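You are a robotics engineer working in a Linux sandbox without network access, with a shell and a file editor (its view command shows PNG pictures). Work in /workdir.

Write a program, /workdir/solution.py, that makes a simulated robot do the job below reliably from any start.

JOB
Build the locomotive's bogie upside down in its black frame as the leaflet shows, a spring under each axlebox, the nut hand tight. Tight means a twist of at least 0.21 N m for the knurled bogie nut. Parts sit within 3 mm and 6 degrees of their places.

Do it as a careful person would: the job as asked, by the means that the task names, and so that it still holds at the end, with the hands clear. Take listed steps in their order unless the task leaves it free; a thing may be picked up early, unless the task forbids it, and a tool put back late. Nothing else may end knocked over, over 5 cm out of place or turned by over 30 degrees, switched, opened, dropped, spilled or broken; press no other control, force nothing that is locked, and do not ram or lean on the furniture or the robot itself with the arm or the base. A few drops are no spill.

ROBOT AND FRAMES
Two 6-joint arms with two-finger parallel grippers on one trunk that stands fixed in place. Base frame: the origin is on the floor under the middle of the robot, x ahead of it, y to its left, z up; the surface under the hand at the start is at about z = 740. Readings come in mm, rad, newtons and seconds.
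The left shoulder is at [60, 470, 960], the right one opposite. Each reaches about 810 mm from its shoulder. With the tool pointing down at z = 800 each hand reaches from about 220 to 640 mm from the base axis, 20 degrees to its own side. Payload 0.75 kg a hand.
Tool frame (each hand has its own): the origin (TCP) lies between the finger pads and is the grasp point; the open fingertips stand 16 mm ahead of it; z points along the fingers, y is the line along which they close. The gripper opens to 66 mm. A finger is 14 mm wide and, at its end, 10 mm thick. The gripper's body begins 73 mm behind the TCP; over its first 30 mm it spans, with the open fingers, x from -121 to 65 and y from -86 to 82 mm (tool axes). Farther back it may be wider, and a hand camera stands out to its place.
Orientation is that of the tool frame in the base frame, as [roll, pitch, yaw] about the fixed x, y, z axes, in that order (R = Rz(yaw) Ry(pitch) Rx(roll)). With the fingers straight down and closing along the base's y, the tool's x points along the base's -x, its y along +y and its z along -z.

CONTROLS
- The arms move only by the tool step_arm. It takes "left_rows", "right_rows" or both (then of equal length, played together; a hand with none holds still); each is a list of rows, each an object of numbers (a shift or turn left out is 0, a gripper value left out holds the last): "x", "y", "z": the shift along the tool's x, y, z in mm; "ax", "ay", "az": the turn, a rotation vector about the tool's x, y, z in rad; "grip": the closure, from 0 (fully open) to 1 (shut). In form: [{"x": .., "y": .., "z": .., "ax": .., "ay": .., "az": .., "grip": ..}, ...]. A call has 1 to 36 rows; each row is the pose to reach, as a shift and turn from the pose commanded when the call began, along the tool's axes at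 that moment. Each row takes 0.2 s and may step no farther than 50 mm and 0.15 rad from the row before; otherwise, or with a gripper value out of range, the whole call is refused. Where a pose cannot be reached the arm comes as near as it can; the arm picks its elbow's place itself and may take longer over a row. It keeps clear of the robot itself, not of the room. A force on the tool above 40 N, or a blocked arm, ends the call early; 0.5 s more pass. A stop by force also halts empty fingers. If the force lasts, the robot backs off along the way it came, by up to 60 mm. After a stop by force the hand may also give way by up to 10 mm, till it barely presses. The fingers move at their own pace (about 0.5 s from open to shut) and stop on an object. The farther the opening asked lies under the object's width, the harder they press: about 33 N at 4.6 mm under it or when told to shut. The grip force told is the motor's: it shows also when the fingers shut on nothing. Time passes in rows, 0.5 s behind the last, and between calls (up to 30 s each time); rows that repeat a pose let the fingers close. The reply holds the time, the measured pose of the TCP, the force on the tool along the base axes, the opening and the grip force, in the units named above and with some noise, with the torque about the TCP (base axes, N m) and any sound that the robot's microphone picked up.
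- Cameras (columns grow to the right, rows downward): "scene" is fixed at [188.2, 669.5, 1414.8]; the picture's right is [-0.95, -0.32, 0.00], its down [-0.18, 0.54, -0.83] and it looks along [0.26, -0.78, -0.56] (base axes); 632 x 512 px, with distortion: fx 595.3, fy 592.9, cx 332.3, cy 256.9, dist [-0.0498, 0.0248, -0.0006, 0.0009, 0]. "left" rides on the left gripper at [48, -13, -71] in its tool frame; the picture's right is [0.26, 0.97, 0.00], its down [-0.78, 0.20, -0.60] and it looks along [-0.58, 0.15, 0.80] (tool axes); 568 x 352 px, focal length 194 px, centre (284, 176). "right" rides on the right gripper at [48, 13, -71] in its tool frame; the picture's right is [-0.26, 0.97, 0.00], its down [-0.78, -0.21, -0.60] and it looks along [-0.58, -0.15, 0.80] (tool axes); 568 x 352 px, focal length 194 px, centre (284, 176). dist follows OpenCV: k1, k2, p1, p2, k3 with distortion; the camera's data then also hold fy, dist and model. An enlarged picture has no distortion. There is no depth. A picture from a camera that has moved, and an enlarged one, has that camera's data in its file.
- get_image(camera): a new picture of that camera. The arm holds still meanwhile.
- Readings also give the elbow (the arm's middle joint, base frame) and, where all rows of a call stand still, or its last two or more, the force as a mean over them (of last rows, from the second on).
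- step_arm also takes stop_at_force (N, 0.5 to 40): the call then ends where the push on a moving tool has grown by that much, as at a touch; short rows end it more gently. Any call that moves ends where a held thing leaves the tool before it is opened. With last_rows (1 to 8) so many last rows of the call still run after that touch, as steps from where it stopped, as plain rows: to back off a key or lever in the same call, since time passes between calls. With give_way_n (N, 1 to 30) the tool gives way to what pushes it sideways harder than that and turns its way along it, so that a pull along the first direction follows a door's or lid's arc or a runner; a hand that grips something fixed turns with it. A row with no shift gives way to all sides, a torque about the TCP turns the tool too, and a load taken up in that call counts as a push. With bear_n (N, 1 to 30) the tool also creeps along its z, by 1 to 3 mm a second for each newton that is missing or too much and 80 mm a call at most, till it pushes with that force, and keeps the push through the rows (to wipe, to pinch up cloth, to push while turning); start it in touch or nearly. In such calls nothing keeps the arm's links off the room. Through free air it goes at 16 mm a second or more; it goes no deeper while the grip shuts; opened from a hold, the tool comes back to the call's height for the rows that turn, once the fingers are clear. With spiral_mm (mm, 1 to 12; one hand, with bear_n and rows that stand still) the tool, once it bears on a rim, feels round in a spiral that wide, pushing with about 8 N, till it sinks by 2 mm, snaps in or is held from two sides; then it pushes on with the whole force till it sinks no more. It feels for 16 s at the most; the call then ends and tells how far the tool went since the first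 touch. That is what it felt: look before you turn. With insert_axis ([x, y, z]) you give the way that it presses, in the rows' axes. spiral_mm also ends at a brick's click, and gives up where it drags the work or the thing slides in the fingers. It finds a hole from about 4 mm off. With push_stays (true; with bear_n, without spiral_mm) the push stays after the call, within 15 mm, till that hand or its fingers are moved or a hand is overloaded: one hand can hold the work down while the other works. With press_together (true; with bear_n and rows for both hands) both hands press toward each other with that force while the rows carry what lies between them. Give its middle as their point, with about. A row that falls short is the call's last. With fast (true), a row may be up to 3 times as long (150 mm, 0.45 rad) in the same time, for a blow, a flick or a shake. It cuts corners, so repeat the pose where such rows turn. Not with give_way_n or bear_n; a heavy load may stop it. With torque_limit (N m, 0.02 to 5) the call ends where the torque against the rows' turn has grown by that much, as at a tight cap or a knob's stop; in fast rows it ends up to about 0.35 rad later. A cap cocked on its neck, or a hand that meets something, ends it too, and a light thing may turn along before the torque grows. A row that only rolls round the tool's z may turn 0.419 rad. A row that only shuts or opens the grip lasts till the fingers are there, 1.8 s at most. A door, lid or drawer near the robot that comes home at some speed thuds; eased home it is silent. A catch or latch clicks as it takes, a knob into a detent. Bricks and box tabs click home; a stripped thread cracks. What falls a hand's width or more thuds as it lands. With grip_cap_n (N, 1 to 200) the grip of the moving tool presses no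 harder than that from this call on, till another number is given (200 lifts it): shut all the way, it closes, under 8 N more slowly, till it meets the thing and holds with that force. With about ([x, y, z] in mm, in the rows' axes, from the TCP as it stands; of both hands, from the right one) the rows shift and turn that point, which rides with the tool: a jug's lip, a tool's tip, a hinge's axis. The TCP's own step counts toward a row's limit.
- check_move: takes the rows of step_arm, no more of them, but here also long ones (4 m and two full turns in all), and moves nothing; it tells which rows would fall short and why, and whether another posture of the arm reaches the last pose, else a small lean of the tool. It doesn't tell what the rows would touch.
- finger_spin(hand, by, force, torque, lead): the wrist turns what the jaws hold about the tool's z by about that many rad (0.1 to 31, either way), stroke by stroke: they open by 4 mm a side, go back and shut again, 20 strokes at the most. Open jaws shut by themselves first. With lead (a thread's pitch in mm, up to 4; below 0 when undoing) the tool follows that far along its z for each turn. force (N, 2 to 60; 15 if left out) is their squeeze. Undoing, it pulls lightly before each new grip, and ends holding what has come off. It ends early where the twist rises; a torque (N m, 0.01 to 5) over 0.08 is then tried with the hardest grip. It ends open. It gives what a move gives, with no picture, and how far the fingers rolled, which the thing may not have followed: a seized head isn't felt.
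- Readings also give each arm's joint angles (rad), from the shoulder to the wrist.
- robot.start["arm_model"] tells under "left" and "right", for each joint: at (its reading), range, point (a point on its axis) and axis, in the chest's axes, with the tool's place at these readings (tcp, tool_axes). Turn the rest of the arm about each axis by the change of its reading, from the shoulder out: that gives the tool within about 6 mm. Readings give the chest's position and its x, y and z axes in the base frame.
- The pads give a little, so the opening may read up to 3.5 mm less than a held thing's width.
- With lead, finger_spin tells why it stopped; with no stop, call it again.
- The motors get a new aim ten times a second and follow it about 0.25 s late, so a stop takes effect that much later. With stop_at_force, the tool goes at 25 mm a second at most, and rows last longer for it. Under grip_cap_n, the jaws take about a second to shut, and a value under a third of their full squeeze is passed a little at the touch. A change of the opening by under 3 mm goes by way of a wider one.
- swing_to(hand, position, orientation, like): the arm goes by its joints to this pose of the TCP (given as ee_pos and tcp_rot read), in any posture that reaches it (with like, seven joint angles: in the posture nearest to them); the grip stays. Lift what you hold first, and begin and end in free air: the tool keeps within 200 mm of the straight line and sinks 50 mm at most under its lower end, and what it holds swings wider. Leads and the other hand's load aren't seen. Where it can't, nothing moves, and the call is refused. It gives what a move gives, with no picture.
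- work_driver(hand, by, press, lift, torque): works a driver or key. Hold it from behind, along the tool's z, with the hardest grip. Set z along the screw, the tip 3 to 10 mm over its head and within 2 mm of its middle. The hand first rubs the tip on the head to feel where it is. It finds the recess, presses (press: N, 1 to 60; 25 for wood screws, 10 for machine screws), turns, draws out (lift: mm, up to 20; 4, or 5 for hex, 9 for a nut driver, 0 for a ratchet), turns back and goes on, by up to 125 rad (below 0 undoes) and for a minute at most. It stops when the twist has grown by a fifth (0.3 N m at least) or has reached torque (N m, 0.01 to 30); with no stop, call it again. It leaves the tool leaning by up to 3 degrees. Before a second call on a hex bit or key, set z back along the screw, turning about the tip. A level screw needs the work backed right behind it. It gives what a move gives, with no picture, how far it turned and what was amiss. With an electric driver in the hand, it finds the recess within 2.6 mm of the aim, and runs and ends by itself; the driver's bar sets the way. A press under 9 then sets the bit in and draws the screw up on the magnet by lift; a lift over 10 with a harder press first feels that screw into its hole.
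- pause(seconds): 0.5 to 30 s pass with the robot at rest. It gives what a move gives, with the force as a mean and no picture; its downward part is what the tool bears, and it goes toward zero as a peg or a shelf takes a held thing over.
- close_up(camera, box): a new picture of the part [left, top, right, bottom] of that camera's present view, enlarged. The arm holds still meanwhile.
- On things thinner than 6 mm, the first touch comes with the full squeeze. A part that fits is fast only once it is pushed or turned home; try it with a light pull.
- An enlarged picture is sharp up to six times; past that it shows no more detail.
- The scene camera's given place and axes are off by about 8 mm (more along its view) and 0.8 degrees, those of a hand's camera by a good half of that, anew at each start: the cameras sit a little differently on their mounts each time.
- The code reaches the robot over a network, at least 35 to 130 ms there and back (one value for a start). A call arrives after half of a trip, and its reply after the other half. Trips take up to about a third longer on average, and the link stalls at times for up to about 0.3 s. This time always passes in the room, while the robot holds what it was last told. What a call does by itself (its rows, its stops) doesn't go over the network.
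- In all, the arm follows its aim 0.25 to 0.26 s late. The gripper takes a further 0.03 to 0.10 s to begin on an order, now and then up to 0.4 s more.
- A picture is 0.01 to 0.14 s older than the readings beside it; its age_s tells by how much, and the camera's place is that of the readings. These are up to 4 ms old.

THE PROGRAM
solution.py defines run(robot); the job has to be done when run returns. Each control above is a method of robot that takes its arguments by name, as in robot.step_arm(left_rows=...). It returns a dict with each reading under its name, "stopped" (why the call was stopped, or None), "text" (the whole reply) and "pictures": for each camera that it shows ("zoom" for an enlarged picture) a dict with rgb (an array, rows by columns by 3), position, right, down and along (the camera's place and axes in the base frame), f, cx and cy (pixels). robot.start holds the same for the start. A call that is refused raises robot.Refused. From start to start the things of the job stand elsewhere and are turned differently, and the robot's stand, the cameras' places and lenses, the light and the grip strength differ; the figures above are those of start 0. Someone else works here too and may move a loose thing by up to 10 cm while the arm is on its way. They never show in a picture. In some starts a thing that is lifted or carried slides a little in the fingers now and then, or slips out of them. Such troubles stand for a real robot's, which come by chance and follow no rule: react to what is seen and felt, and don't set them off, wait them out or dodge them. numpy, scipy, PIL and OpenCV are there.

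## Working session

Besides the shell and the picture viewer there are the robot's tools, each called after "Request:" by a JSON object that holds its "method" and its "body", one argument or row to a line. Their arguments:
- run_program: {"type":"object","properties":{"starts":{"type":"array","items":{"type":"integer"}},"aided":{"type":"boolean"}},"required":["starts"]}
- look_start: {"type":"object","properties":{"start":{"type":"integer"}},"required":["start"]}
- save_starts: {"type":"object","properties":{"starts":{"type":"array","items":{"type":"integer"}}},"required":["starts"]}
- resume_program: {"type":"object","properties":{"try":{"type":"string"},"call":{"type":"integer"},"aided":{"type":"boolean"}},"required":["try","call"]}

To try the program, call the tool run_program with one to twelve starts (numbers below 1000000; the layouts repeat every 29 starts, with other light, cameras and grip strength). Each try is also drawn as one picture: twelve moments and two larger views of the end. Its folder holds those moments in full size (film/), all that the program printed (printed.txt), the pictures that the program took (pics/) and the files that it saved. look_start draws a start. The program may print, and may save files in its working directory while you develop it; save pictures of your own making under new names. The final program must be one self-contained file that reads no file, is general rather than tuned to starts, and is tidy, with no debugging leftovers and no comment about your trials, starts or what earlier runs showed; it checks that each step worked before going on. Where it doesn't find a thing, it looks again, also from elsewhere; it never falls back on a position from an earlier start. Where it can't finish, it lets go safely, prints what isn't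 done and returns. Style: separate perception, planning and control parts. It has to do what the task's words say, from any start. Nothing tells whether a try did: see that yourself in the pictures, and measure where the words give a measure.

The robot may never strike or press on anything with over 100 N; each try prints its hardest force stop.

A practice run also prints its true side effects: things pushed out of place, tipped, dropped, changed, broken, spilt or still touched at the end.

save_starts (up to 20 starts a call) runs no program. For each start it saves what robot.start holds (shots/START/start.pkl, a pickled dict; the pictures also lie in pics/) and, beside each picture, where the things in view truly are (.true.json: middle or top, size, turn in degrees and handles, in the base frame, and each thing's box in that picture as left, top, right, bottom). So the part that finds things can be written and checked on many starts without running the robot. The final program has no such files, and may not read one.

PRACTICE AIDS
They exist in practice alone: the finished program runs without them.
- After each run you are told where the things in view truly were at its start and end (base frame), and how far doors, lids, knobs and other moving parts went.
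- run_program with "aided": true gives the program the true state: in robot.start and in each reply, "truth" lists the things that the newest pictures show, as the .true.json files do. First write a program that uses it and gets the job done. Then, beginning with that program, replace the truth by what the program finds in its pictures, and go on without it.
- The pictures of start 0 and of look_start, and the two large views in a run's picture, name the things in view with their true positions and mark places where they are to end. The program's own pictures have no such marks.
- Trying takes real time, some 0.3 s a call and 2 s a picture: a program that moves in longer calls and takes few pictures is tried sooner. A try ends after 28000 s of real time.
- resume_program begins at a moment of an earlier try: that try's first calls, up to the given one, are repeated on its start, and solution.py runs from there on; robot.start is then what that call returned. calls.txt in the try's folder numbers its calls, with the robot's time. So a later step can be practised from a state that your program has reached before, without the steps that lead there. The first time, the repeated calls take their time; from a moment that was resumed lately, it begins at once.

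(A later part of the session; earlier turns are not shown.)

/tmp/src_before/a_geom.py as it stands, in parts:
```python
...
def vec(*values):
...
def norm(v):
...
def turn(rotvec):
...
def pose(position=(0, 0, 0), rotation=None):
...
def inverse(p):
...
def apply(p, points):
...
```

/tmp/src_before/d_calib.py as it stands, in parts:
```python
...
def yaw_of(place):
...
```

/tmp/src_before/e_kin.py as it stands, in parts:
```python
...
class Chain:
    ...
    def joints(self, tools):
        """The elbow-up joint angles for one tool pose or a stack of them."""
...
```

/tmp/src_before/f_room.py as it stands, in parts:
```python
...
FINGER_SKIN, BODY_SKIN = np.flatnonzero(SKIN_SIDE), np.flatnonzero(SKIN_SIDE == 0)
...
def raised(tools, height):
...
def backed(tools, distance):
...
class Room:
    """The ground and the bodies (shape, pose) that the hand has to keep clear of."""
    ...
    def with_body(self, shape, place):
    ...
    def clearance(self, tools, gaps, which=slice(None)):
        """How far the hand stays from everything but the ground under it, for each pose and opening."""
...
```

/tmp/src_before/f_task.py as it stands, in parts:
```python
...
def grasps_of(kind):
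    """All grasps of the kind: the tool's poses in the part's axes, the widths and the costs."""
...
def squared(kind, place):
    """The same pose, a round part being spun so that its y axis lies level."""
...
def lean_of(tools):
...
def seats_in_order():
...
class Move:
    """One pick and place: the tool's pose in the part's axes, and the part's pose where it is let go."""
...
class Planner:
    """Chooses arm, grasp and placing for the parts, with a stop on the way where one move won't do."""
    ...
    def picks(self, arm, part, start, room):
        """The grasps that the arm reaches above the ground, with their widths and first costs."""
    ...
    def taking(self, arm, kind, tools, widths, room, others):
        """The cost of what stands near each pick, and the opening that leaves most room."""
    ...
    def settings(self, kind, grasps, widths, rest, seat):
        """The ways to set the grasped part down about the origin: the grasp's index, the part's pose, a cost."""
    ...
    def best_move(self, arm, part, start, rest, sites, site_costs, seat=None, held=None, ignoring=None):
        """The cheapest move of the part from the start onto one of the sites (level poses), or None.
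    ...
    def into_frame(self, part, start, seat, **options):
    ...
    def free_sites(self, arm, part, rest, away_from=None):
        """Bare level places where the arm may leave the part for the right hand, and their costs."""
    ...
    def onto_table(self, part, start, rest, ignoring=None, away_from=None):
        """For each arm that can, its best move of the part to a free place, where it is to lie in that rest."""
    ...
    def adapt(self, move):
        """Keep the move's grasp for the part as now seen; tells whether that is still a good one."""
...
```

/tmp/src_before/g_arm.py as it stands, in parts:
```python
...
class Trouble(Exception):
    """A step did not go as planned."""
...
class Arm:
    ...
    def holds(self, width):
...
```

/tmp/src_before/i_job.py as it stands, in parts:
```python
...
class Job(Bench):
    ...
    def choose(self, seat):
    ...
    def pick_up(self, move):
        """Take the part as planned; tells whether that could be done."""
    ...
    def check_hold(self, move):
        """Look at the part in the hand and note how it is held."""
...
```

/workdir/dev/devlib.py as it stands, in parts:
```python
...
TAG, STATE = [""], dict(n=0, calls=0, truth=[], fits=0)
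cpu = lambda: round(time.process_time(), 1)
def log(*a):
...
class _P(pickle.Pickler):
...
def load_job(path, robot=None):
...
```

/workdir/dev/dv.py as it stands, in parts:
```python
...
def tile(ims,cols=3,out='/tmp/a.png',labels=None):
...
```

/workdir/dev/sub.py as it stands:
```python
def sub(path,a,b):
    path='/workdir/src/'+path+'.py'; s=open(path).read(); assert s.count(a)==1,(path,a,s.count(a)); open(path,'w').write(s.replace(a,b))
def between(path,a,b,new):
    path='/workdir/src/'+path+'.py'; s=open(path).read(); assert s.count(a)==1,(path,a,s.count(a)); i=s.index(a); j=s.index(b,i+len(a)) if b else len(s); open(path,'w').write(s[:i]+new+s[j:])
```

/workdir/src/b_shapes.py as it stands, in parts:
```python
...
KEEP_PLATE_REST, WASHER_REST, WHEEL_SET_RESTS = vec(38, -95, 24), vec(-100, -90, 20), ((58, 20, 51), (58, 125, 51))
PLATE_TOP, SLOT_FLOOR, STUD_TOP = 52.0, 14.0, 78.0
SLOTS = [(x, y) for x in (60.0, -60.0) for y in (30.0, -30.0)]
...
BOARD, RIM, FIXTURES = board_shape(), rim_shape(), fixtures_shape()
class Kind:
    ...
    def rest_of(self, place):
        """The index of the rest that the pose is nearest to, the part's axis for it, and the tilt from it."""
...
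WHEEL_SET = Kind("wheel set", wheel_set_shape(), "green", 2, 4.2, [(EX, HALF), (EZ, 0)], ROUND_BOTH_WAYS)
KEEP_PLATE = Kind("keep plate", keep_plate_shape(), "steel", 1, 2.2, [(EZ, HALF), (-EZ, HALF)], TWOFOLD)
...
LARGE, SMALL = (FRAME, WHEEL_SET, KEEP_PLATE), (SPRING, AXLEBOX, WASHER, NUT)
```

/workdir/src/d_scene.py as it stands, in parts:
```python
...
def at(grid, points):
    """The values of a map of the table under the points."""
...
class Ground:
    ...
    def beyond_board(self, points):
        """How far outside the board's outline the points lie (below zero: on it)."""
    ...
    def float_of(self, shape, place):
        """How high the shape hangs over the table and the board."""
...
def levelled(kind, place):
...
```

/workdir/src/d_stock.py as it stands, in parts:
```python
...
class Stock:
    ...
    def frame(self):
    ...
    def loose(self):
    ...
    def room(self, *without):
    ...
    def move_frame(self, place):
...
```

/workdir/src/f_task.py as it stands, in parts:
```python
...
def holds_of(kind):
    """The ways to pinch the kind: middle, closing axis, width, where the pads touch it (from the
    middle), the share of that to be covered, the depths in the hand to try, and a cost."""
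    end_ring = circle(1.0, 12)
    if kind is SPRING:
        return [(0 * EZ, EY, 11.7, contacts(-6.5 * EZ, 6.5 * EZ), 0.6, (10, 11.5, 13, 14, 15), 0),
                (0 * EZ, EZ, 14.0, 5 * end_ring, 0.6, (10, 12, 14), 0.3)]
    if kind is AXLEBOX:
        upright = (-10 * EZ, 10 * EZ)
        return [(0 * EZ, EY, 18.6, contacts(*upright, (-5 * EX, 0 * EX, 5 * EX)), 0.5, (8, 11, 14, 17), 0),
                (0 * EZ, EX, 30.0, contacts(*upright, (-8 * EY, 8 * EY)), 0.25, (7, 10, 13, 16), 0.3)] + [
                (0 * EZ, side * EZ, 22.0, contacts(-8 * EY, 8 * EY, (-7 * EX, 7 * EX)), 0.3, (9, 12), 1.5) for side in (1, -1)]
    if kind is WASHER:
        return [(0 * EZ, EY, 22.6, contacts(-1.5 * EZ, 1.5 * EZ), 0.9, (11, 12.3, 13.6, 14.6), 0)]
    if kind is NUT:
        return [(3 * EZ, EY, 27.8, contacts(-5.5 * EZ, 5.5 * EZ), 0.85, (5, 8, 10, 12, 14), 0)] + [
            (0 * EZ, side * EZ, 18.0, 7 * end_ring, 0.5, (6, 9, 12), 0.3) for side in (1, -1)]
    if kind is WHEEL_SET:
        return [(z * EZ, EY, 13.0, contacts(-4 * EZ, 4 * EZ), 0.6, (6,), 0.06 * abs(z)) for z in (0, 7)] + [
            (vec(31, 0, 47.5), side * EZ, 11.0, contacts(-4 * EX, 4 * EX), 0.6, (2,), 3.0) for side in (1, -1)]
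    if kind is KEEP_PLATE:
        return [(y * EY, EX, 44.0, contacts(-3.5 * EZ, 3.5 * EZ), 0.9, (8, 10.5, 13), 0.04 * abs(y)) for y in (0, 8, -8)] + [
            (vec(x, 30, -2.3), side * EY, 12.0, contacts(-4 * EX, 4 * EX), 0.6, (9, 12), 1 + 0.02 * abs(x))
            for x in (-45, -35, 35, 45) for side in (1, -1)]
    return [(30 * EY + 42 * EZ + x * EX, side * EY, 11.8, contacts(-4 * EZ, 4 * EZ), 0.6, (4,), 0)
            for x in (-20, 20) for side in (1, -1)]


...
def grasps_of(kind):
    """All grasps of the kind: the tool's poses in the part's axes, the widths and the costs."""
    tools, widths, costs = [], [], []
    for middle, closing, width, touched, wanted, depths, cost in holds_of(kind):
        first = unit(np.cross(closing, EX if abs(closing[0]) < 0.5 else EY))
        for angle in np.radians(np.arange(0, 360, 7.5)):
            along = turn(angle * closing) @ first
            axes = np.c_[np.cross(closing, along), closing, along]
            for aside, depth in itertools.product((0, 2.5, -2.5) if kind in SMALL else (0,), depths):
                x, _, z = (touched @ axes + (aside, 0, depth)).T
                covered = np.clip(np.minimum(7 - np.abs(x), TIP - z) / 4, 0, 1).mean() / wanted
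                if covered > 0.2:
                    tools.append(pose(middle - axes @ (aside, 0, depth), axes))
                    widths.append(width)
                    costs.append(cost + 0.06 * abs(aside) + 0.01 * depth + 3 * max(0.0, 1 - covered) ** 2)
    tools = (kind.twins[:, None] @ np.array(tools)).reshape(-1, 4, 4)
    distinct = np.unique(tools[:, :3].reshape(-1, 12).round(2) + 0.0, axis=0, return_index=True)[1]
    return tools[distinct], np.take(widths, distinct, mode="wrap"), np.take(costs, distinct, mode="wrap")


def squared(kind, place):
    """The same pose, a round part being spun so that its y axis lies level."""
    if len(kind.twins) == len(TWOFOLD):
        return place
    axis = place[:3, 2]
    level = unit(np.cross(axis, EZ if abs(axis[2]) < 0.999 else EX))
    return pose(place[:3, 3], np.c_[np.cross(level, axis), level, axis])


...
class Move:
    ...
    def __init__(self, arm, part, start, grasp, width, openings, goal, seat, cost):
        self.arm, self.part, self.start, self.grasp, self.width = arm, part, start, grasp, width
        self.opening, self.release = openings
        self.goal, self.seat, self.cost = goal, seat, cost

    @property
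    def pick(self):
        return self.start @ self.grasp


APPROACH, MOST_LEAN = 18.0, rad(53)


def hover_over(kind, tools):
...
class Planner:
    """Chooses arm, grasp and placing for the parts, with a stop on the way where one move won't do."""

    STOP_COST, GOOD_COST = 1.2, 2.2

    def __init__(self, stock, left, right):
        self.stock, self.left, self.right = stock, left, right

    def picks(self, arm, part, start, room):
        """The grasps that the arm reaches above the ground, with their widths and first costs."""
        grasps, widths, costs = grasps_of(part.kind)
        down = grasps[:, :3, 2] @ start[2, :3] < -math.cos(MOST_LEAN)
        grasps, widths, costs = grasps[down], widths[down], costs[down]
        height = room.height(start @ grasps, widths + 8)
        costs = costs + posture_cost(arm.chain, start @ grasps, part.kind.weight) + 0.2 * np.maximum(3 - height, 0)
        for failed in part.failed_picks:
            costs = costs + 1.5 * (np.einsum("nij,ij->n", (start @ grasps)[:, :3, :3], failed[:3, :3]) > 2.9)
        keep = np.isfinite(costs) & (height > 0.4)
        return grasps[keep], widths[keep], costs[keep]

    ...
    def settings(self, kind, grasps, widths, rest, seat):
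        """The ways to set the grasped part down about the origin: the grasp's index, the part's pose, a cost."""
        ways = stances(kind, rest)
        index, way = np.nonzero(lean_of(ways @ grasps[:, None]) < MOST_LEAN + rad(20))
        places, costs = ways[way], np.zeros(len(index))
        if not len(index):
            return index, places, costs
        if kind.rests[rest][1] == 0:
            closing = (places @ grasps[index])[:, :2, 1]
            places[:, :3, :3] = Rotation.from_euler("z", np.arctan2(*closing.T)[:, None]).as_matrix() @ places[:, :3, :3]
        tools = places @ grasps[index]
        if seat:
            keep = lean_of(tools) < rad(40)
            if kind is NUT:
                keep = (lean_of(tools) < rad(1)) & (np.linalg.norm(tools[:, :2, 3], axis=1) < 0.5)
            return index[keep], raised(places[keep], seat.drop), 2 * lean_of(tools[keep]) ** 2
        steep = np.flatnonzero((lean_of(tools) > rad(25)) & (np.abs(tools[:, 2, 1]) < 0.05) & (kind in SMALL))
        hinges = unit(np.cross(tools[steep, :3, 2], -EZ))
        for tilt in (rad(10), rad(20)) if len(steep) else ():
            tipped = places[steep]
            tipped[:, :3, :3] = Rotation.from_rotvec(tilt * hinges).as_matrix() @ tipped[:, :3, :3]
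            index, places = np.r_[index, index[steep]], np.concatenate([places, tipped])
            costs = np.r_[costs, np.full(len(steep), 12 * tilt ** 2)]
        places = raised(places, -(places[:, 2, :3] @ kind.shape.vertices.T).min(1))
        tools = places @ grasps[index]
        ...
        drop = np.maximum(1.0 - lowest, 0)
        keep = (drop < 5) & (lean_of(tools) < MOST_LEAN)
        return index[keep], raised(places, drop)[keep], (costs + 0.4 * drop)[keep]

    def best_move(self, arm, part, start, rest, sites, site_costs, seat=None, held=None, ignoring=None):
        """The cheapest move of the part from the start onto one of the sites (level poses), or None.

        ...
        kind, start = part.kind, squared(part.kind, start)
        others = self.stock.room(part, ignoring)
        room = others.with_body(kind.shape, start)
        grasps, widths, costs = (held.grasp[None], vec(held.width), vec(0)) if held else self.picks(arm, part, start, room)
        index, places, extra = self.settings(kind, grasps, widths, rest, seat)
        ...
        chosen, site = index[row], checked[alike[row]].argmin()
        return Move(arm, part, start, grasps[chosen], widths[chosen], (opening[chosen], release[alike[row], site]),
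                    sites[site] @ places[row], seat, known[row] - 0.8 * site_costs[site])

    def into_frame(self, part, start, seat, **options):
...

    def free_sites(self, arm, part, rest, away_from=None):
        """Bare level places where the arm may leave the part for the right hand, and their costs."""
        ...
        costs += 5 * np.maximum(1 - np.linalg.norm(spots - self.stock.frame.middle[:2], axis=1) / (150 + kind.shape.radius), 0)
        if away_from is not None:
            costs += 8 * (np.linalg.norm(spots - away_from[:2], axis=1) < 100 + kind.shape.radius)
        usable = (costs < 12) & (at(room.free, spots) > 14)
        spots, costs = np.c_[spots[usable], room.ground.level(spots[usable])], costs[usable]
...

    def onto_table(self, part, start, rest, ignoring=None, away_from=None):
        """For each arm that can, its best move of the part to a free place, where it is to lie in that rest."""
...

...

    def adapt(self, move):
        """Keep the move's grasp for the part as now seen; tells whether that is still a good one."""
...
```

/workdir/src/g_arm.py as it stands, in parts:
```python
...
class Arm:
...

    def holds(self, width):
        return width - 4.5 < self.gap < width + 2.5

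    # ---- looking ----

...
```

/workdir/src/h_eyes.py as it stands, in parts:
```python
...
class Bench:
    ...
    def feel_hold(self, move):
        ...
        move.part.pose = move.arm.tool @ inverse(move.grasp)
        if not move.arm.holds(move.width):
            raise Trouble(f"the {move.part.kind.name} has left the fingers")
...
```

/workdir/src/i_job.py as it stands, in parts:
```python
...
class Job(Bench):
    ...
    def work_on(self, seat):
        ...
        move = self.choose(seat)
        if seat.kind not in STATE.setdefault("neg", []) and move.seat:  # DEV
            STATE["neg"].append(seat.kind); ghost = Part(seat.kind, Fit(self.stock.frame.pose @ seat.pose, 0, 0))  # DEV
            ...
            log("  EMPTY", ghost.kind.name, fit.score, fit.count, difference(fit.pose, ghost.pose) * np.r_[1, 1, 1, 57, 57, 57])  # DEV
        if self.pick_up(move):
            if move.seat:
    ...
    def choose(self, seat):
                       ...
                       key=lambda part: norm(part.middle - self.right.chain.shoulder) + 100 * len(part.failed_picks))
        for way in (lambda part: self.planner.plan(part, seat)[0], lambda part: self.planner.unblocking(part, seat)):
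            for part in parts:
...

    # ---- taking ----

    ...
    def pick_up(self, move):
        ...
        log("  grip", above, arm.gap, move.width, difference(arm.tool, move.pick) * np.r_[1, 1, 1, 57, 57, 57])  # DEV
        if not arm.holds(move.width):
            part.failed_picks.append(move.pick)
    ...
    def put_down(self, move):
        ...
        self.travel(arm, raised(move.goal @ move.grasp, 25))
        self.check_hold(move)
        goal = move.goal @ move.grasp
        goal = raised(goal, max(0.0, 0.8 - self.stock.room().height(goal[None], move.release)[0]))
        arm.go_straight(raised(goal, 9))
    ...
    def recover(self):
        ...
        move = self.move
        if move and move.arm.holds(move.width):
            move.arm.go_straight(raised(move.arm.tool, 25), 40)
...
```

```bash
cd /workdir && cat > dev/t_plan.py <<'EOF'
exec(open('/workdir/dev/env.py').read())
import time,sys,gzip
def topmap(S,part=None,half=170,k=1.0):
    c=part.middle if part else vec(470,0,0); n=int(2*half*k); im=np.full((n,n,3),200,np.uint8)
    px=lambda p: np.round(np.c_[(c[1]-p[:,1])*k+n/2,(c[0]-p[:,0])*k+n/2]).astype(np.int32)
    u,v=np.meshgrid(np.arange(n),np.arange(n)); G=np.dstack([c[0]-(v-n/2)/k,c[1]-(u-n/2)/k])
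    im[~at(S.ground.open,G)]=(120,120,160); im[S.ground.beyond_board(G)<0]=(110,160,130)
    for sh,pl in [(FIXTURES,S.ground.board)]+[p.body for p in S.parts]:
        for h in sh.hulls: cv2.fillConvexPoly(im,cv2.convexHull(px(apply(pl,h))),(255,0,0) if part and pl is part.pose else (60,60,60))
    return im
if __name__=='__main__':
  for n in map(int,sys.argv[1:]):
    j=load_job('/workdir/dev/stock%d.pk'%n); S=j.stock; j.planner=Planner(S,j.left,j.right); j.search=lambda *a:None
    out=[]; T0=time.time(); L=log; log=lambda *a:None; nm=0
    for si,seat in enumerate(seats_in_order()):
        if not any(p.kind is seat.kind for p in S.loose()): continue
        for k in range(7):
            t=time.time()
            try: m=j.choose(seat)
            except Trouble as e:
                p=[p for p in S.loose() if p.kind is seat.kind][0]
                out.append('[%s %s %.0fs]'%(seat.kind.name,np.round(p.middle),time.time()-t))
                pickle.dump(None,open('/tmp/x','wb'))
                with gzip.open('/tmp/fail_%d_%d.pk'%(n,si),'wb',compresslevel=1) as f: j.search=None; _P(f).dump((j,seat,p)); j.search=lambda *a:None
                p.seat=seat; S.move_frame(S.frame.pose); break
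            ln=np.degrees(lean_of(np.array([m.pick,m.goal@m.grasp]))); nm+=1
            if m.cost>3.2 or m.part.kind is not seat.kind or k>1: out.append('%s%s(%d,%d)%s c%.1f l%d/%d w%d;'%(m.arm.side[0].upper(),m.part.kind.name[:2],*m.start[:2,3],'' if m.seat else '>(%d,%d)'%tuple(m.goal[:2,3]),m.cost,*ln,m.width))
            if m.seat: m.part.seat=seat; S.move_frame(S.frame.pose); break
            m.part.pose=levelled(m.part.kind,m.goal); m.part.pose=raised(m.part.pose,-S.ground.float_of(*m.part.body))
        else: out.append('[LOOP]')
    print(n,'%.0fs'%(time.time()-T0),nm,'moves',' '.join(out),flush=True)
EOF
rm -f /tmp/fail_*; (python3 dev/t_plan.py 0 2 3 7 > /tmp/o1 2>&1 &  python3 dev/t_plan.py 12 13 14 > /tmp/o2 2>&1; wait); cat > /tmp/s11.py <<'EOF'
exec(open('/workdir/dev/t_plan.py').read().split("if __name__")[0])
ims=[];lab=[]
for f in sorted(glob.glob('/tmp/fail_*.pk')):
    j,seat,p=load_job(f); S=j.stock; ims.append(topmap(S,p,125,1.2)); r=p.kind.rest_of(p.pose)
    lab.append('%s %s r%d t%.0f'%(f[10:-3],p.kind.name,r[0],np.degrees(r[2])))
    print(lab[-1],np.round(p.middle),'beyond %.0f'%S.ground.beyond_board(p.middle),'dist R %.0f L %.0f'%tuple(norm((p.middle-a.chain.shoulder)[:2]) for a in (j.right,j.left)))
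tile(ims,5,labels=lab)
EOF
python3 /tmp/s11.py
```

```text
0_7 axlebox r0 t0 [586.  27. 751.] beyond 16 dist R 724 L 688
12_12 nut r1 t0 [ 498. -152.  754.] beyond 17 dist R 541 L 761
12_3 spring r1 t0 [ 585. -110.  746.] beyond 7 dist R 636 L 782
12_7 axlebox r0 t0 [595.  16. 751.] beyond 16 dist R 722 L 701
13_10 keep plate r0 t0 [622. -48. 764.] beyond -84 dist R 703 L 764
14_3 spring r1 t0 [635.  85. 746.] beyond 7 dist R 799 L 692
2_2 spring r1 t0 [349. 199. 746.] beyond 5 dist R 729 L 396
2_7 axlebox r0 t0 [645. 157. 751.] beyond 20 dist R 857 L 664
3_2 spring r0 t0 [584.  84. 747.] beyond 8 dist R 763 L 651
7_7 axlebox r0 t0 [609.  60. 761.] beyond -16 dist R 763 L 686
```

View /tmp/a.png

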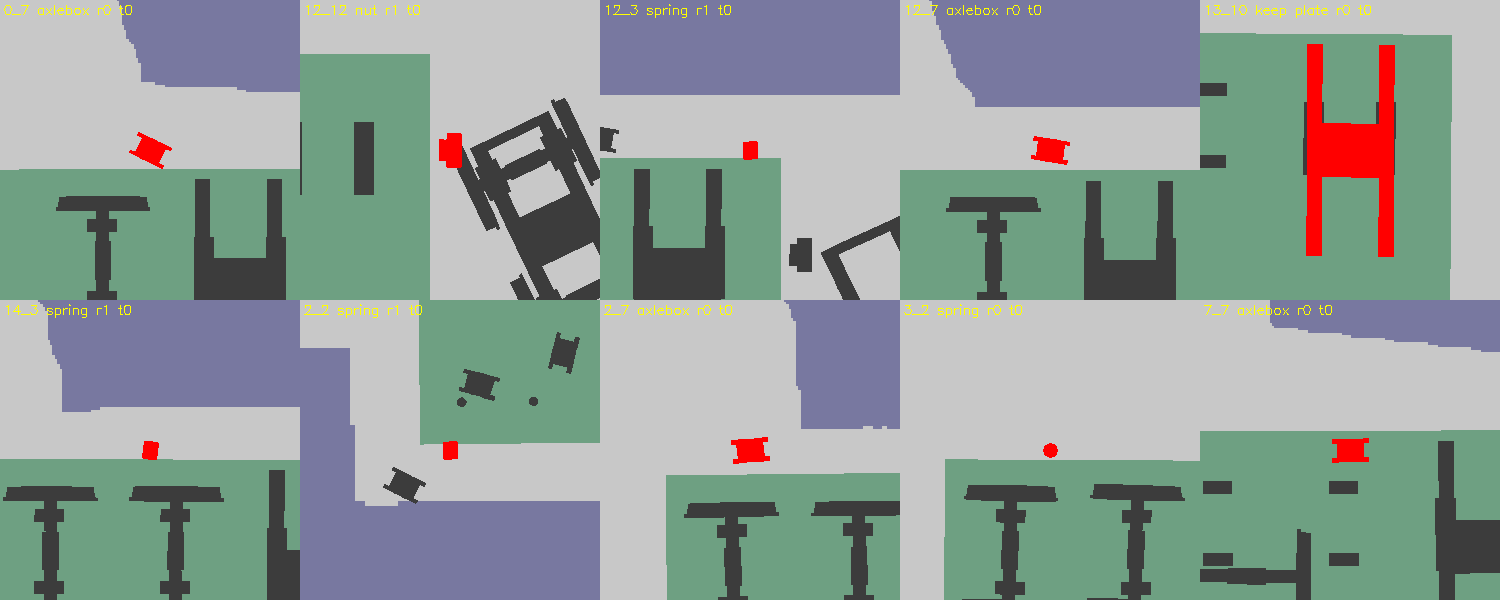

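```bash
cd /workdir && cat > /tmp/s12.py <<'EOF'
exec(open('/workdir/dev/t_plan.py').read().split("if __name__")[0])
for f in sorted(glob.glob('/tmp/fail_*.pk')):
    j,seat,p=load_job(f); S=j.stock; PL=Planner(S,j.left,j.right); print(f[10:-3],p.kind.name)
    start=squared(p.kind,p.pose)
    for arm in (j.left,j.right):
        others=S.room(p); room=others.with_body(p.kind.shape,start)
        g,w,c=PL.picks(arm,p,start,room)
        if not len(g): continue
        T=start@g; out=[]
        for name,bodies in (('all',others.bodies[1:]),('nowheels',[b for b in others.bodies[1:] if b[0] is not WHEEL_SET.shape]),('bare',[])):
            o=Room(S.ground,bodies); r=o.with_body(p.kind.shape,start)
            fc=np.max([r.clearance(T,w+2*e,FINGER_SKIN) for e in (7,4,2.3)],0); bc=r.clearance(T,w+8,BODY_SKIN)
            cost,op=PL.taking(arm,p.kind,T,w,r,o); tot=cost+c
            out.append('%s f%d b%d fb%d ok%d best %.1f(mx %.1f)'%(name,(fc>1).sum(),(bc>1).sum(),((fc>1)&(bc>1)).sum(),np.isfinite(cost).sum(),tot.min(),np.minimum(fc,bc).max()))
        print('  ',arm.side,len(g),'lean %.0f-%.0f'%(np.degrees(lean_of(T).min()),np.degrees(lean_of(T).max())),' | '.join(out))
EOF
python3 /tmp/s12.py
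```

```text
0_7 axlebox
   left 16 lean 37-45 all f0 b0 fb0 ok0 best inf(mx -6.1) | nowheels f4 b1 fb0 ok0 best inf(mx 0.8) | bare f4 b1 fb0 ok0 best inf(mx 0.8)
12_12 nut
   right 455 lean 0-52 all f12 b278 fb12 ok0 best inf(mx 2.3) | nowheels f292 b348 fb292 ok267 best 0.2(mx 7.0) | bare f455 b455 fb455 ok455 best 0.2(mx 7.0)
12_3 spring
   right 29 lean 22-45 all f0 b22 fb0 ok0 best inf(mx 0.7) | nowheels f0 b22 fb0 ok0 best inf(mx 0.7) | bare f0 b26 fb0 ok0 best inf(mx 0.7)
12_7 axlebox
13_10 keep plate
   right 32 lean 23-53 all f32 b27 fb27 ok27 best 3.2(mx 7.0) | nowheels f32 b27 fb27 ok27 best 3.2(mx 7.0) | bare f32 b32 fb32 ok32 best 3.2(mx 7.0)
14_3 spring
   left 3 lean 45-45 all f0 b0 fb0 ok0 best inf(mx -5.2) | nowheels f0 b0 fb0 ok0 best inf(mx -3.1) | bare f0 b0 fb0 ok0 best inf(mx -3.1)
2_2 spring
   left 60 lean 0-45 all f0 b50 fb0 ok0 best inf(mx 0.8) | nowheels f0 b54 fb0 ok0 best inf(mx 0.8) | bare f0 b54 fb0 ok0 best inf(mx 0.8)
2_7 axlebox
   left 49 lean 30-45 all f1 b0 fb0 ok0 best inf(mx -4.0) | nowheels f39 b28 fb26 ok23 best 1.6(mx 7.0) | bare f39 b28 fb26 ok23 best 1.6(mx 7.0)
3_2 spring
   left 72 lean 22-45 all f0 b0 fb0 ok0 best inf(mx -2.4) | nowheels f10 b40 fb10 ok8 best 2.9(mx 2.8) | bare f10 b40 fb10 ok8 best 2.9(mx 2.8)
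7_7 axlebox
   left 18 lean 45-53 all f6 b0 fb0 ok0 best inf(mx -3.4) | nowheels f18 b1 fb1 ok0 best inf(mx 3.5) | bare f18 b1 fb1 ok0 best inf(mx 3.5)
```

```bash
cd /workdir && cat > /tmp/ed.py <<'EOF'
exec(open('dev/sub.py').read())
sub('f_task','0.5, (8, 11, 14, 17), 0),','0.5, (8, 11, 14, 17, 20), 0),')
sub('f_task','0.25, (7, 10, 13, 16), 0.3)]','0.25, (7, 10, 13, 16, 19), 0.3)]')
sub('f_task','product((0, 2.5, -2.5) if kind in SMALL','product((0, 2.5, -2.5, 4.5, -4.5) if kind in SMALL')
sub('f_task','''def squared(kind, place):''','''def skewed_grasps(kind, place):
    """Grasps that meet the lying part askew. They will do to bring it nearer, but not to turn or fit it."""
    grasps, widths, costs = grasps_of(kind)
    up, skews = kind.rest_of(place)[1], np.radians((-30, -15, 15, 30))
    level = (np.abs(grasps[:, :3, 1] @ up) < 0.1) & (np.abs((grasps[:, :3, 3] * grasps[:, :3, 0]).sum(1)) < 3)
    return (np.concatenate([pose(rotation=turn(skew * up)) @ grasps[level] for skew in skews]),
            np.concatenate([widths[level] + kind.shape.radius * abs(skew) for skew in skews]),
            np.concatenate([costs[level] + 1 + 4 * abs(skew) for skew in skews]))


def squared(kind, place):''')
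sub('f_task','''        self.goal, self.seat, self.cost = goal, seat, cost

    @property
    def pick(self):
        return self.start @ self.grasp
''','''        self.goal, self.seat, self.cost = goal, seat, cost
        self.askew = False

    @property
    def pick(self):
        return self.start @ self.grasp

    def is_held(self):
        return self.width - 4.5 - 0.55 * self.askew * self.part.kind.shape.radius < self.arm.gap < self.width + 2.5
''')
sub('f_task','''    def picks(self, arm, part, start, room):
        """The grasps that the arm reaches above the ground, with their widths and first costs."""
        grasps, widths, costs = grasps_of(part.kind)
''','''    def picks(self, arm, part, start, room, askew):
        """The grasps that the arm reaches above the ground, with their widths and first costs."""
        grasps, widths, costs = skewed_grasps(part.kind, start) if askew else grasps_of(part.kind)
''')
sub('f_task','seat=None, held=None, ignoring=None):','seat=None, held=None, ignoring=(), askew=False):')
sub('f_task','others = self.stock.room(part, ignoring)','others = self.stock.room(part, *ignoring)')
sub('f_task','else self.picks(arm, part, start, room)','else self.picks(arm, part, start, room, askew)')
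sub('f_task','''        return Move(arm, part, start, grasps[chosen], widths[chosen], (opening[chosen], release[alike[row], site]),
                    sites[site] @ places[row], seat, known[row] - 0.8 * site_costs[site])
''','''        move = Move(arm, part, start, grasps[chosen], widths[chosen], (opening[chosen], release[alike[row], site]),
                    sites[site] @ places[row], seat, known[row] - 0.8 * site_costs[site])
        move.askew = held.askew if held else askew
        return move
''')
sub('f_task','def free_sites(self, arm, part, rest, away_from=None):','def free_sites(self, arm, part, rest, away_from=()):')
sub('f_task','''        if away_from is not None:
            costs += 8 * (np.linalg.norm(spots - away_from[:2], axis=1) < 100 + kind.shape.radius)
''','''        for point in away_from:
            costs += 8 * (np.linalg.norm(spots - point[:2], axis=1) < 70 + kind.shape.radius)
''')
between('f_task','    def onto_table(','    def adapt(','''    def onto_table(self, part, start, rest, away_from=(), **options):
        """For each arm that can, its best move of the part to a free place, where it is to lie in that rest."""
        for arm in (self.right, self.left):
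            if norm(start[:2, 3] - arm.chain.shoulder[:2]) < 790:
                move = self.best_move(arm, part, start, rest, *self.free_sites(arm, part, rest, away_from), **options)
                if move:
                    yield move

    def plan(self, part, seat, start=None, stops=2, ignoring=()):
        """The first move of the cheapest way into the seat with so many stops at most, and that way's cost."""
        start = part.pose if start is None else start
        best = self.into_frame(part, start, seat, ignoring=ignoring)
        best, cost = (best, best.cost) if best else (None, np.inf)
        lies = part.kind.rest_of(start)[0]
        ways = [(0, 0, False, self.GOOD_COST)] * (stops > 0)
        if stops > 1:
            ways += [(rest, 1, False, self.POOR_COST) for rest in {lies, 1 if lies else 0}]
            ways += [(lies, 1, True, self.POOR_COST)] * (part.kind in SMALL and part.kind.rests[lies][1] > 0)
        for rest, more_stops, askew, good_enough in ways:
            for move in self.onto_table(part, start, rest, ignoring=ignoring, askew=askew) if cost > good_enough else ():
                if move.cost + self.STOP_COST < cost:
                    onward = self.plan(part, seat, levelled(part.kind, move.goal), more_stops, ignoring)[1]
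                    if move.cost + self.STOP_COST + onward < cost:
                        best, cost = move, move.cost + self.STOP_COST + onward
        return best, cost

    def clearing(self, part, away_from):
        """The cheapest move of the part, as it lies, away from the points, or None."""
        moves = self.onto_table(part, part.pose, part.kind.rest_of(part.pose)[0], away_from)
        return min(moves, key=lambda move: move.cost, default=None)

    def unblocking(self, part, seat):
        """A move that takes away a thing that keeps the hand from the part, or None."""
        near = [other for other in self.stock.loose() if other is not part and norm(other.middle - part.middle) < 240]
        near.sort(key=lambda other: norm(other.middle - part.middle) - other.kind.shape.radius)
        wanted, cost = self.plan(part, seat, ignoring=near) if near else (None, np.inf)
        if not wanted:
            return None
        for other in near[::-1]:
            rest = [thing for thing in near if thing is not other]
            move, its_cost = self.plan(part, seat, ignoring=rest)
            if its_cost < cost + 2:
                near, wanted = rest, move
        hand = [backed(wanted.pick, distance)[:3, 3] for distance in (0, 120)]
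        return next(filter(None, (self.clearing(other, hand) for other in near)), None)

    def making_room(self):
        """A move that takes away a part that the wheels would stand over or shut in, or None."""
        frame = self.stock.frame
        for part in self.stock.loose():
            points = np.abs(apply(inverse(frame.pose) @ part.pose, part.kind.shape.vertices)[:, :2])
            if (points - BOGIE_HALF).max(1).min() < (20 if part.kind in SMALL else 4):
                move = self.clearing(part, [frame.middle])
                if move:
                    return move
        return None

''')
sub('f_task','STOP_COST, GOOD_COST = 1.2, 2.2','STOP_COST, GOOD_COST, POOR_COST = 1.2, 2.2, 9.2')
sub('b_shapes','PLATE_TOP, SLOT_FLOOR, STUD_TOP = 52.0, 14.0, 78.0','PLATE_TOP, SLOT_FLOOR, STUD_TOP, BOGIE_HALF = 52.0, 14.0, 78.0, vec(99, 53)')
sub('g_arm','''    def holds(self, width):
        return width - 4.5 < self.gap < width + 2.5

''','')
sub('h_eyes','move.arm.holds(move.width)','move.is_held()')
sub('i_job','if not arm.holds(move.width):','if not move.is_held():')
sub('i_job','if move and move.arm.holds(move.width):','if move and move.is_held():')
between('i_job','        for way in (lambda part','    # ---- taking','''        moves = itertools.chain([self.planner.making_room()] if seat.kind is WHEEL_SET else (),
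                                (self.planner.plan(part, seat)[0] for part in parts),
                                (self.planner.unblocking(part, seat) for part in parts))
        move = next(filter(None, moves), None)
        if not move:
            raise Trouble(f"no {seat.kind.name} can be reached")
        log("PLAN", move.part.kind.name, move.arm.side, "seat" if move.seat else "table", "askew" * move.askew, move.start[:3, 3], move.goal[:3, 3], "cost %.2f" % move.cost, "lean", np.degrees(lean_of(np.array([move.pick, move.goal @ move.grasp]))), move.width, move.opening, move.release, inverse(move.grasp)[:3, 3], "t", move.arm.reply["time_s"], "cpu", cpu())  # DEV
        return move

''')
between('i_job','        if seat.kind not in STATE.setdefault("neg"','        if self.pick_up(move):','')
sub('i_job','''        self.check_hold(move)
        goal = move.goal @ move.grasp
''','''        if not move.askew:
            self.check_hold(move)
        goal = move.goal @ move.grasp
''')
EOF
python3 /tmp/ed.py; sed -i "s/'' if m.seat else '>(%d,%d)'%tuple(m.goal\[:2,3\]),m.cost/'' if m.seat else '>(%d,%d)'%tuple(m.goal[:2,3])+'S'*m.askew,m.cost/" dev/t_plan.py
rm -f /tmp/fail_*; (python3 dev/t_plan.py 0 2 3 7 > /tmp/o1 2>&1 &  python3 dev/t_plan.py 12 13 14 > /tmp/o2 2>&1; wait; cat /tmp/o1 /tmp/o2)
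```

```text
0 14s 21 moves Lsp(281,35)>(384,16) c4.5 l29/40 w11; Lsp(282,68)>(368,16) c4.1 l30/39 w11; Rke(474,-46)>(608,-560) c1.4 l7/7 w44; Rax(586,26)>(400,-32) c6.6 l52/42 w18; Rax(400,-32) c0.4 l0/0 w18; Rwh(494,66) c3.4 l46/14 w13;
2 13s 19 moves Lsp(349,199)>(416,-16) c6.3 l22/47 w11; Lwh(548,171)>(448,48) c2.0 l26/26 w13; Lax(644,156)>(400,-96)S c4.6 l30/29 w35; Rax(400,-96) c0.4 l0/0 w18; Rwh(448,48) c4.8 l30/30 w13; Rwh(549,66) c6.6 l49/22 w13;
3 16s 17 moves Rwh(501,117)>(544,-528) c7.7 l45/0 w11; Rwh(501,12)>(576,-288) c2.9 l33/21 w13; Lsp(584,84)>(384,-16) c2.7 l29/29 w11; Rsp(384,-16) c1.0 l0/0 w11;
7 16s 21 moves Lsp(594,165)>(416,-16) c3.4 l15/14 w11; Lwh(504,146)>(448,48) c3.6 l16/30 w13; Lax(608,59)>(400,-96) c5.5 l37/37 w30; Rax(400,-96) c0.4 l0/0 w18;
12 13s 22 moves Rsp(584,-110)>(512,-384) c7.0 l22/47 w11; Rax(594,15)>(512,-400)S c11.9 l44/35 w29; Rnu(497,-152)>(512,-400) c0.4 l0/0 w27; Rwh(502,63) c3.5 l47/14 w13; Rnu(512,-400)>(512,-400) c4.8 l26/47 w27;
13 14s 18 moves Rsp(515,92)>(560,-208) c3.7 l45/35 w11; Rsp(544,-208) c1.0 l0/0 w11; Lwh(644,68)>(544,48) c9.4 l41/33 w13; Rwh(544,48) c5.0 l49/27 w13; Lwh(661,240)>(544,48) c6.5 l34/26 w13; Rwh(544,48) c4.5 l49/22 w13; [keep plate [622. -48. 764.] 2s]
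14 14s 19 moves Lsp(351,137)>(416,-16) c5.7 l22/47 w11; [spring [635.  85. 746.] 0s] Rwh(551,64) c6.6 l48/22 w13;
```

```bash
cd /workdir && cat > /tmp/s11.py <<'EOF'
exec(open('/workdir/dev/t_plan.py').read().split("if __name__")[0])
ims=[];lab=[]
for n in (0,3,13,14):
    j=load_job('/workdir/dev/stock%d.pk'%n); S=j.stock
    im=topmap(S,None,650,0.56)[110:-110]; ims.append(im); lab.append(n)
tile(ims,2,labels=lab)
EOF
python3 /tmp/s11.py; python3 /tmp/s12.py 2>&1 | tail -3
```

```text
    g,w,c=PL.picks(arm,p,start,room)
          ~~~~~~~~^^^^^^^^^^^^^^^^^^
TypeError: Planner.picks() missing 1 required positional argument: 'askew'
```

View /tmp/a.png

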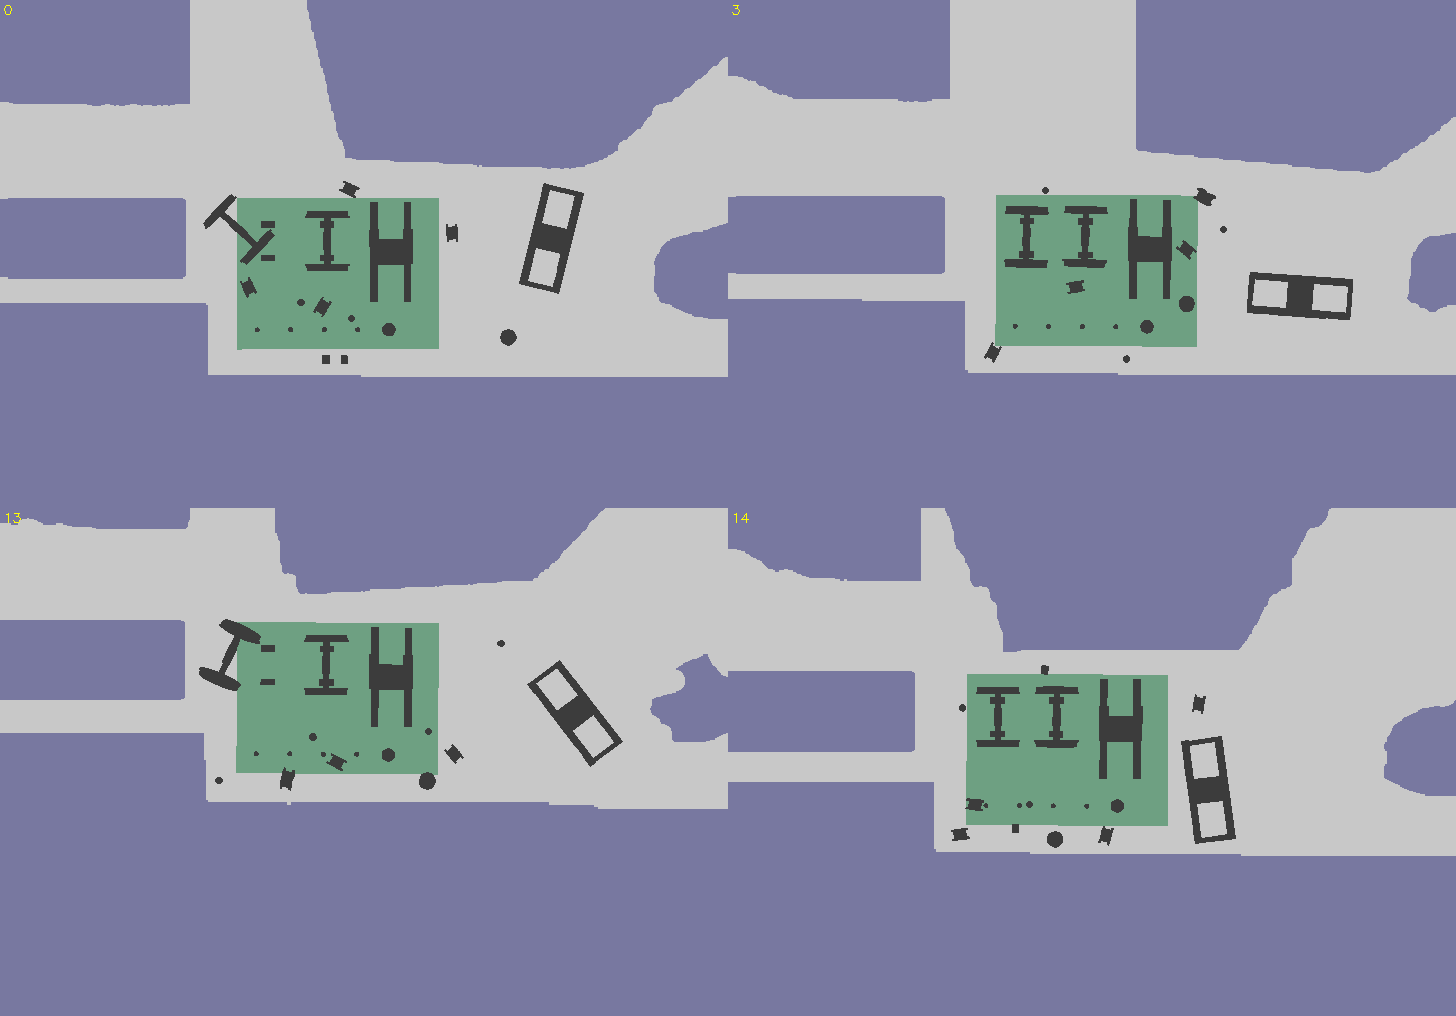

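```bash
cd /workdir && sed -i 's/PL.picks(arm,p,start,room)/PL.picks(arm,p,start,room,p.kind in SMALL)/' /tmp/s12.py && python3 /tmp/s12.py; cat > /tmp/s13.py <<'EOF'
exec(open('/workdir/dev/t_plan.py').read().split("if __name__")[0])
j,seat,p=load_job('/tmp/fail_13_10.pk'); S=j.stock; PL=Planner(S,j.left,j.right)
print(S.frame.middle, np.degrees(yaw_of(S.frame.pose)))
sites,c=PL.free_sites(j.right,p,0); print(len(sites),np.unique(sites[:,:2,3],axis=0),c.min() if len(c) else None)
for m in PL.onto_table(p,p.pose,0): print(m.arm.side,m.cost,m.goal[:3,3],PL.plan(p,seat,levelled(p.kind,m.goal),0))
print(PL.into_frame(p,pose((500,-150,754)),seat))
EOF
python3 /tmp/s13.py
```

```text
13_10 keep plate
   right 32 lean 23-53 all f32 b27 fb27 ok27 best 3.2(mx 7.0) | nowheels f32 b27 fb27 ok27 best 3.2(mx 7.0) | bare f32 b32 fb32 ok32 best 3.2(mx 7.0)
14_3 spring
[ 558.34 -376.16  739.78] 37.44225191883715
110 [[ 432. -752.]
 [ 432. -512.]
 [ 448. -704.]
 [ 448. -656.]
 [ 448. -608.]
 [ 448. -560.]
 [ 464. -240.]
 [ 480. -752.]
 [ 496. -704.]
 [ 496. -272.]
 [ 512. -192.]
 [ 528. -240.]
 [ 544.  -32.]
 [ 560. -192.]
 [ 592. -224.]
 [ 624. -192.]
 [ 640. -240.]
 [ 656. -496.]
 [ 656. -448.]
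 [ 688. -528.]
 [ 688. -416.]
 [ 704. -480.]] 2.1199066873451047
<__main__.Move object at 0x7f151f0e7e00>
```

```bash
cd /workdir && cat >> /tmp/s13.py <<'EOF'
start=p.pose; o=S.room(p); r=o.with_body(p.kind.shape,start)
g,w,c=PL.picks(j.right,p,start,r,False); cost,op=PL.taking(j.right,p.kind,start@g,w,r,o)
idx,pl,ex=PL.settings(p.kind,g,w,0,None)
for i in np.argsort(c+cost)[:14]: print(i,w[i],'%.1f %.1f'%(c[i],cost[i]),g[i][:3,3],'lean %.0f'%np.degrees(lean_of(start@g[i])),'x',(start@g[i])[:3,0],ex[idx==i], j.right.chain.joints(start@g[i]))
EOF
python3 /tmp/s13.py | tail -14
```

```text
10 12.0 3.1 0.1 [-53.49 -30.     6.19] lean 45 x [-0.71  0.   -0.71] [] [ 0.82  1.    1.14 -0.99  0.67  1.53]
11 12.0 3.3 0.1 [-51.36 -30.     4.06] lean 45 x [-0.71  0.   -0.71] [] [ 0.82  1.01  1.13 -0.99  0.67  1.52]
2 12.0 3.6 0.1 [-51.   -30.     8.09] lean 30 x [-0.87  0.   -0.5 ] [] [ 0.76  1.05  0.91 -0.48  0.85  1.02]
6 12.0 3.6 0.1 [-52.31 -30.     7.22] lean 38 x [-0.79  0.   -0.61] [] [ 0.79  1.01  1.04 -0.71  0.73  1.25]
8 12.0 3.5 0.2 [-42.31 -30.     7.22] lean 38 x [-0.79  0.   -0.61] [] [ 0.78  1.04  0.98 -0.69  0.75  1.21]
22 12.0 3.6 0.1 [-52.31 -30.     7.22] lean 38 x [ 0.79 -0.    0.61] [] [ 0.79  1.01  1.04 -0.71  0.73 -1.89]
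26 12.0 3.6 0.1 [-51.   -30.     8.09] lean 30 x [ 0.87 -0.    0.5 ] [] [ 0.76  1.05  0.91 -0.48  0.85 -2.12]
24 12.0 3.5 0.2 [-42.31 -30.     7.22] lean 38 x [ 0.79 -0.    0.61] [] [ 0.78  1.04  0.98 -0.69  0.75 -1.93]
18 12.0 3.1 0.6 [-53.49 -30.     6.19] lean 45 x [ 0.71 -0.    0.71] [] [ 0.82  1.    1.14 -0.99  0.67 -1.61]
7 12.0 3.8 0.1 [-50.48 -30.     4.84] lean 38 x [-0.79  0.   -0.61] [] [ 0.79  1.02  1.03 -0.71  0.73  1.25]
3 12.0 3.8 0.1 [-49.5  -30.     5.49] lean 30 x [-0.87  0.   -0.5 ] [] [ 0.76  1.06  0.89 -0.48  0.85  1.02]
23 12.0 3.8 0.1 [-50.48 -30.     4.84] lean 38 x [ 0.79 -0.    0.61] [] [ 0.79  1.02  1.03 -0.71  0.73 -1.9 ]
27 12.0 3.8 0.1 [-49.5  -30.     5.49] lean 30 x [ 0.87 -0.    0.5 ] [] [ 0.76  1.06  0.89 -0.48  0.85 -2.12]
12 12.0 3.7 0.2 [-43.49 -30.     6.19] lean 45 x [-0.71  0.   -0.71] [] [ 0.81  1.02  1.09 -0.96  0.67  1.48]
```

```bash
cd /workdir && cat > /tmp/ed.py <<'EOF'
exec(open('dev/sub.py').read())
sub('f_task','product((0, 2.5, -2.5, 4.5, -4.5) if kind in SMALL','product((0, 2.5, -2.5, 4.5, -4.5, 6.5, -6.5) if kind in SMALL')
sub('f_task','0.6, (9, 12), 1 + 0.02 * abs(x))','0.6, (9, 12, 14.5), 1 + 0.02 * abs(x))')
sub('f_task','keep = (drop < 5) &','keep = (drop < (7 if kind is KEEP_PLATE else 5)) &')
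EOF
python3 /tmp/ed.py; sed -i 's/PL.picks(arm,p,start,room,p.kind in SMALL)/PL.picks(arm,p,start,room,False)/' /tmp/s12.py; python3 /tmp/s12.py;  (python3 dev/t_plan.py 13 > /tmp/o1 2>&1 &  python3 dev/t_plan.py 14 > /tmp/o2 2>&1; wait; cat /tmp/o1 /tmp/o2)
```

```text
13_10 keep plate
   right 50 lean 23-53 all f50 b43 fb43 ok43 best 3.2(mx 7.0) | nowheels f50 b43 fb43 ok43 best 3.2(mx 7.0) | bare f50 b50 fb50 ok50 best 3.2(mx 7.0)
14_3 spring
   left 8 lean 45-45 all f0 b0 fb0 ok0 best inf(mx -5.2) | nowheels f1 b0 fb0 ok0 best inf(mx -3.1) | bare f1 b0 fb0 ok0 best inf(mx -3.1)
13 19s 20 moves Rsp(515,92)>(560,-208) c3.7 l45/35 w11; Rsp(544,-208) c1.0 l0/0 w11; Lwh(644,68)>(544,48) c9.4 l41/33 w13; Rwh(544,48) c5.0 l49/27 w13; Lwh(661,240)>(544,48) c6.5 l34/26 w13; Rwh(544,48) c4.5 l49/22 w13; Rke(622,-48)>(480,-752) c6.7 l30/29 w12;
14 17s 19 moves Lsp(351,137)>(416,-16) c5.7 l22/47 w11; [spring [635.  85. 746.] 0s] Rwh(551,64) c6.6 l48/22 w13;
```

```bash
cd /workdir && cat > /tmp/ed.py <<'EOF'
exec(open('dev/sub.py').read())
sub('f_task','np.radians((-30, -15, 15, 30))','np.radians((-30, -20, -10, 10, 20, 30))')
sub('f_task','''    level = (np.abs(grasps[:, :3, 1] @ up) < 0.1) & (np.abs((grasps[:, :3, 3] * grasps[:, :3, 0]).sum(1)) < 3)
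''','''    level = np.abs(grasps[:, :3, 1] @ up) < 0.3
''')
sub('f_task','usable = (costs < 12) & (at(room.free, spots) > 14)','usable = (costs < 12) & (at(room.free, spots) > 14) & (room.ground.beyond_board(spots) < 340)')
EOF
python3 /tmp/ed.py; sed -i 's/PL.picks(arm,p,start,room,False)/PL.picks(arm,p,start,room,True)/' /tmp/s12.py; rm /tmp/fail_13*; python3 /tmp/s12.py;  (python3 dev/t_plan.py 13 0 3 > /tmp/o1 2>&1 &  python3 dev/t_plan.py 14 12 > /tmp/o2 2>&1; wait; cat /tmp/o1 /tmp/o2)
```

```text
14_3 spring
   left 23 lean 37-45 all f0 b0 fb0 ok0 best inf(mx -6.1) | nowheels f0 b14 fb0 ok0 best inf(mx 0.3) | bare f0 b14 fb0 ok0 best inf(mx 0.3)
13 13s 20 moves Rsp(515,92)>(560,-208) c3.7 l45/35 w11; Rsp(544,-208) c1.0 l0/0 w11; Lwh(644,68)>(544,48) c9.4 l41/33 w13; Rwh(544,48) c5.0 l49/27 w13; Lwh(661,240)>(544,48) c6.5 l34/26 w13; Rwh(544,48) c4.5 l49/22 w13; Rke(622,-48)>(560,-192) c6.8 l30/29 w12;
0 12s 20 moves Lsp(281,35)>(384,16) c4.5 l29/40 w11; Lsp(282,68)>(368,16) c4.1 l30/39 w11; Rax(586,26)>(400,-192)S c8.2 l44/35 w22; Rwh(494,66) c3.4 l46/14 w13;
3 11s 16 moves Rwh(501,117)>(544,-512) c7.7 l45/0 w11; Lsp(584,84)>(384,-16) c3.6 l29/30 w11; Rsp(384,-16) c1.0 l0/0 w11;
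14 13s 19 moves Lsp(351,137)>(416,-16) c5.7 l22/47 w11; [spring [635.  85. 746.] 0s] Rwh(551,64) c6.6 l48/22 w13;
12 12s 22 moves Rsp(584,-110)>(512,-384) c7.0 l22/47 w11; Rax(594,15)>(512,-400)S c9.6 l44/35 w29; Rnu(497,-152)>(512,-400) c0.4 l0/0 w27; Rwh(502,63) c3.5 l47/14 w13; Rnu(512,-400)>(512,-400) c4.8 l26/47 w27;
```

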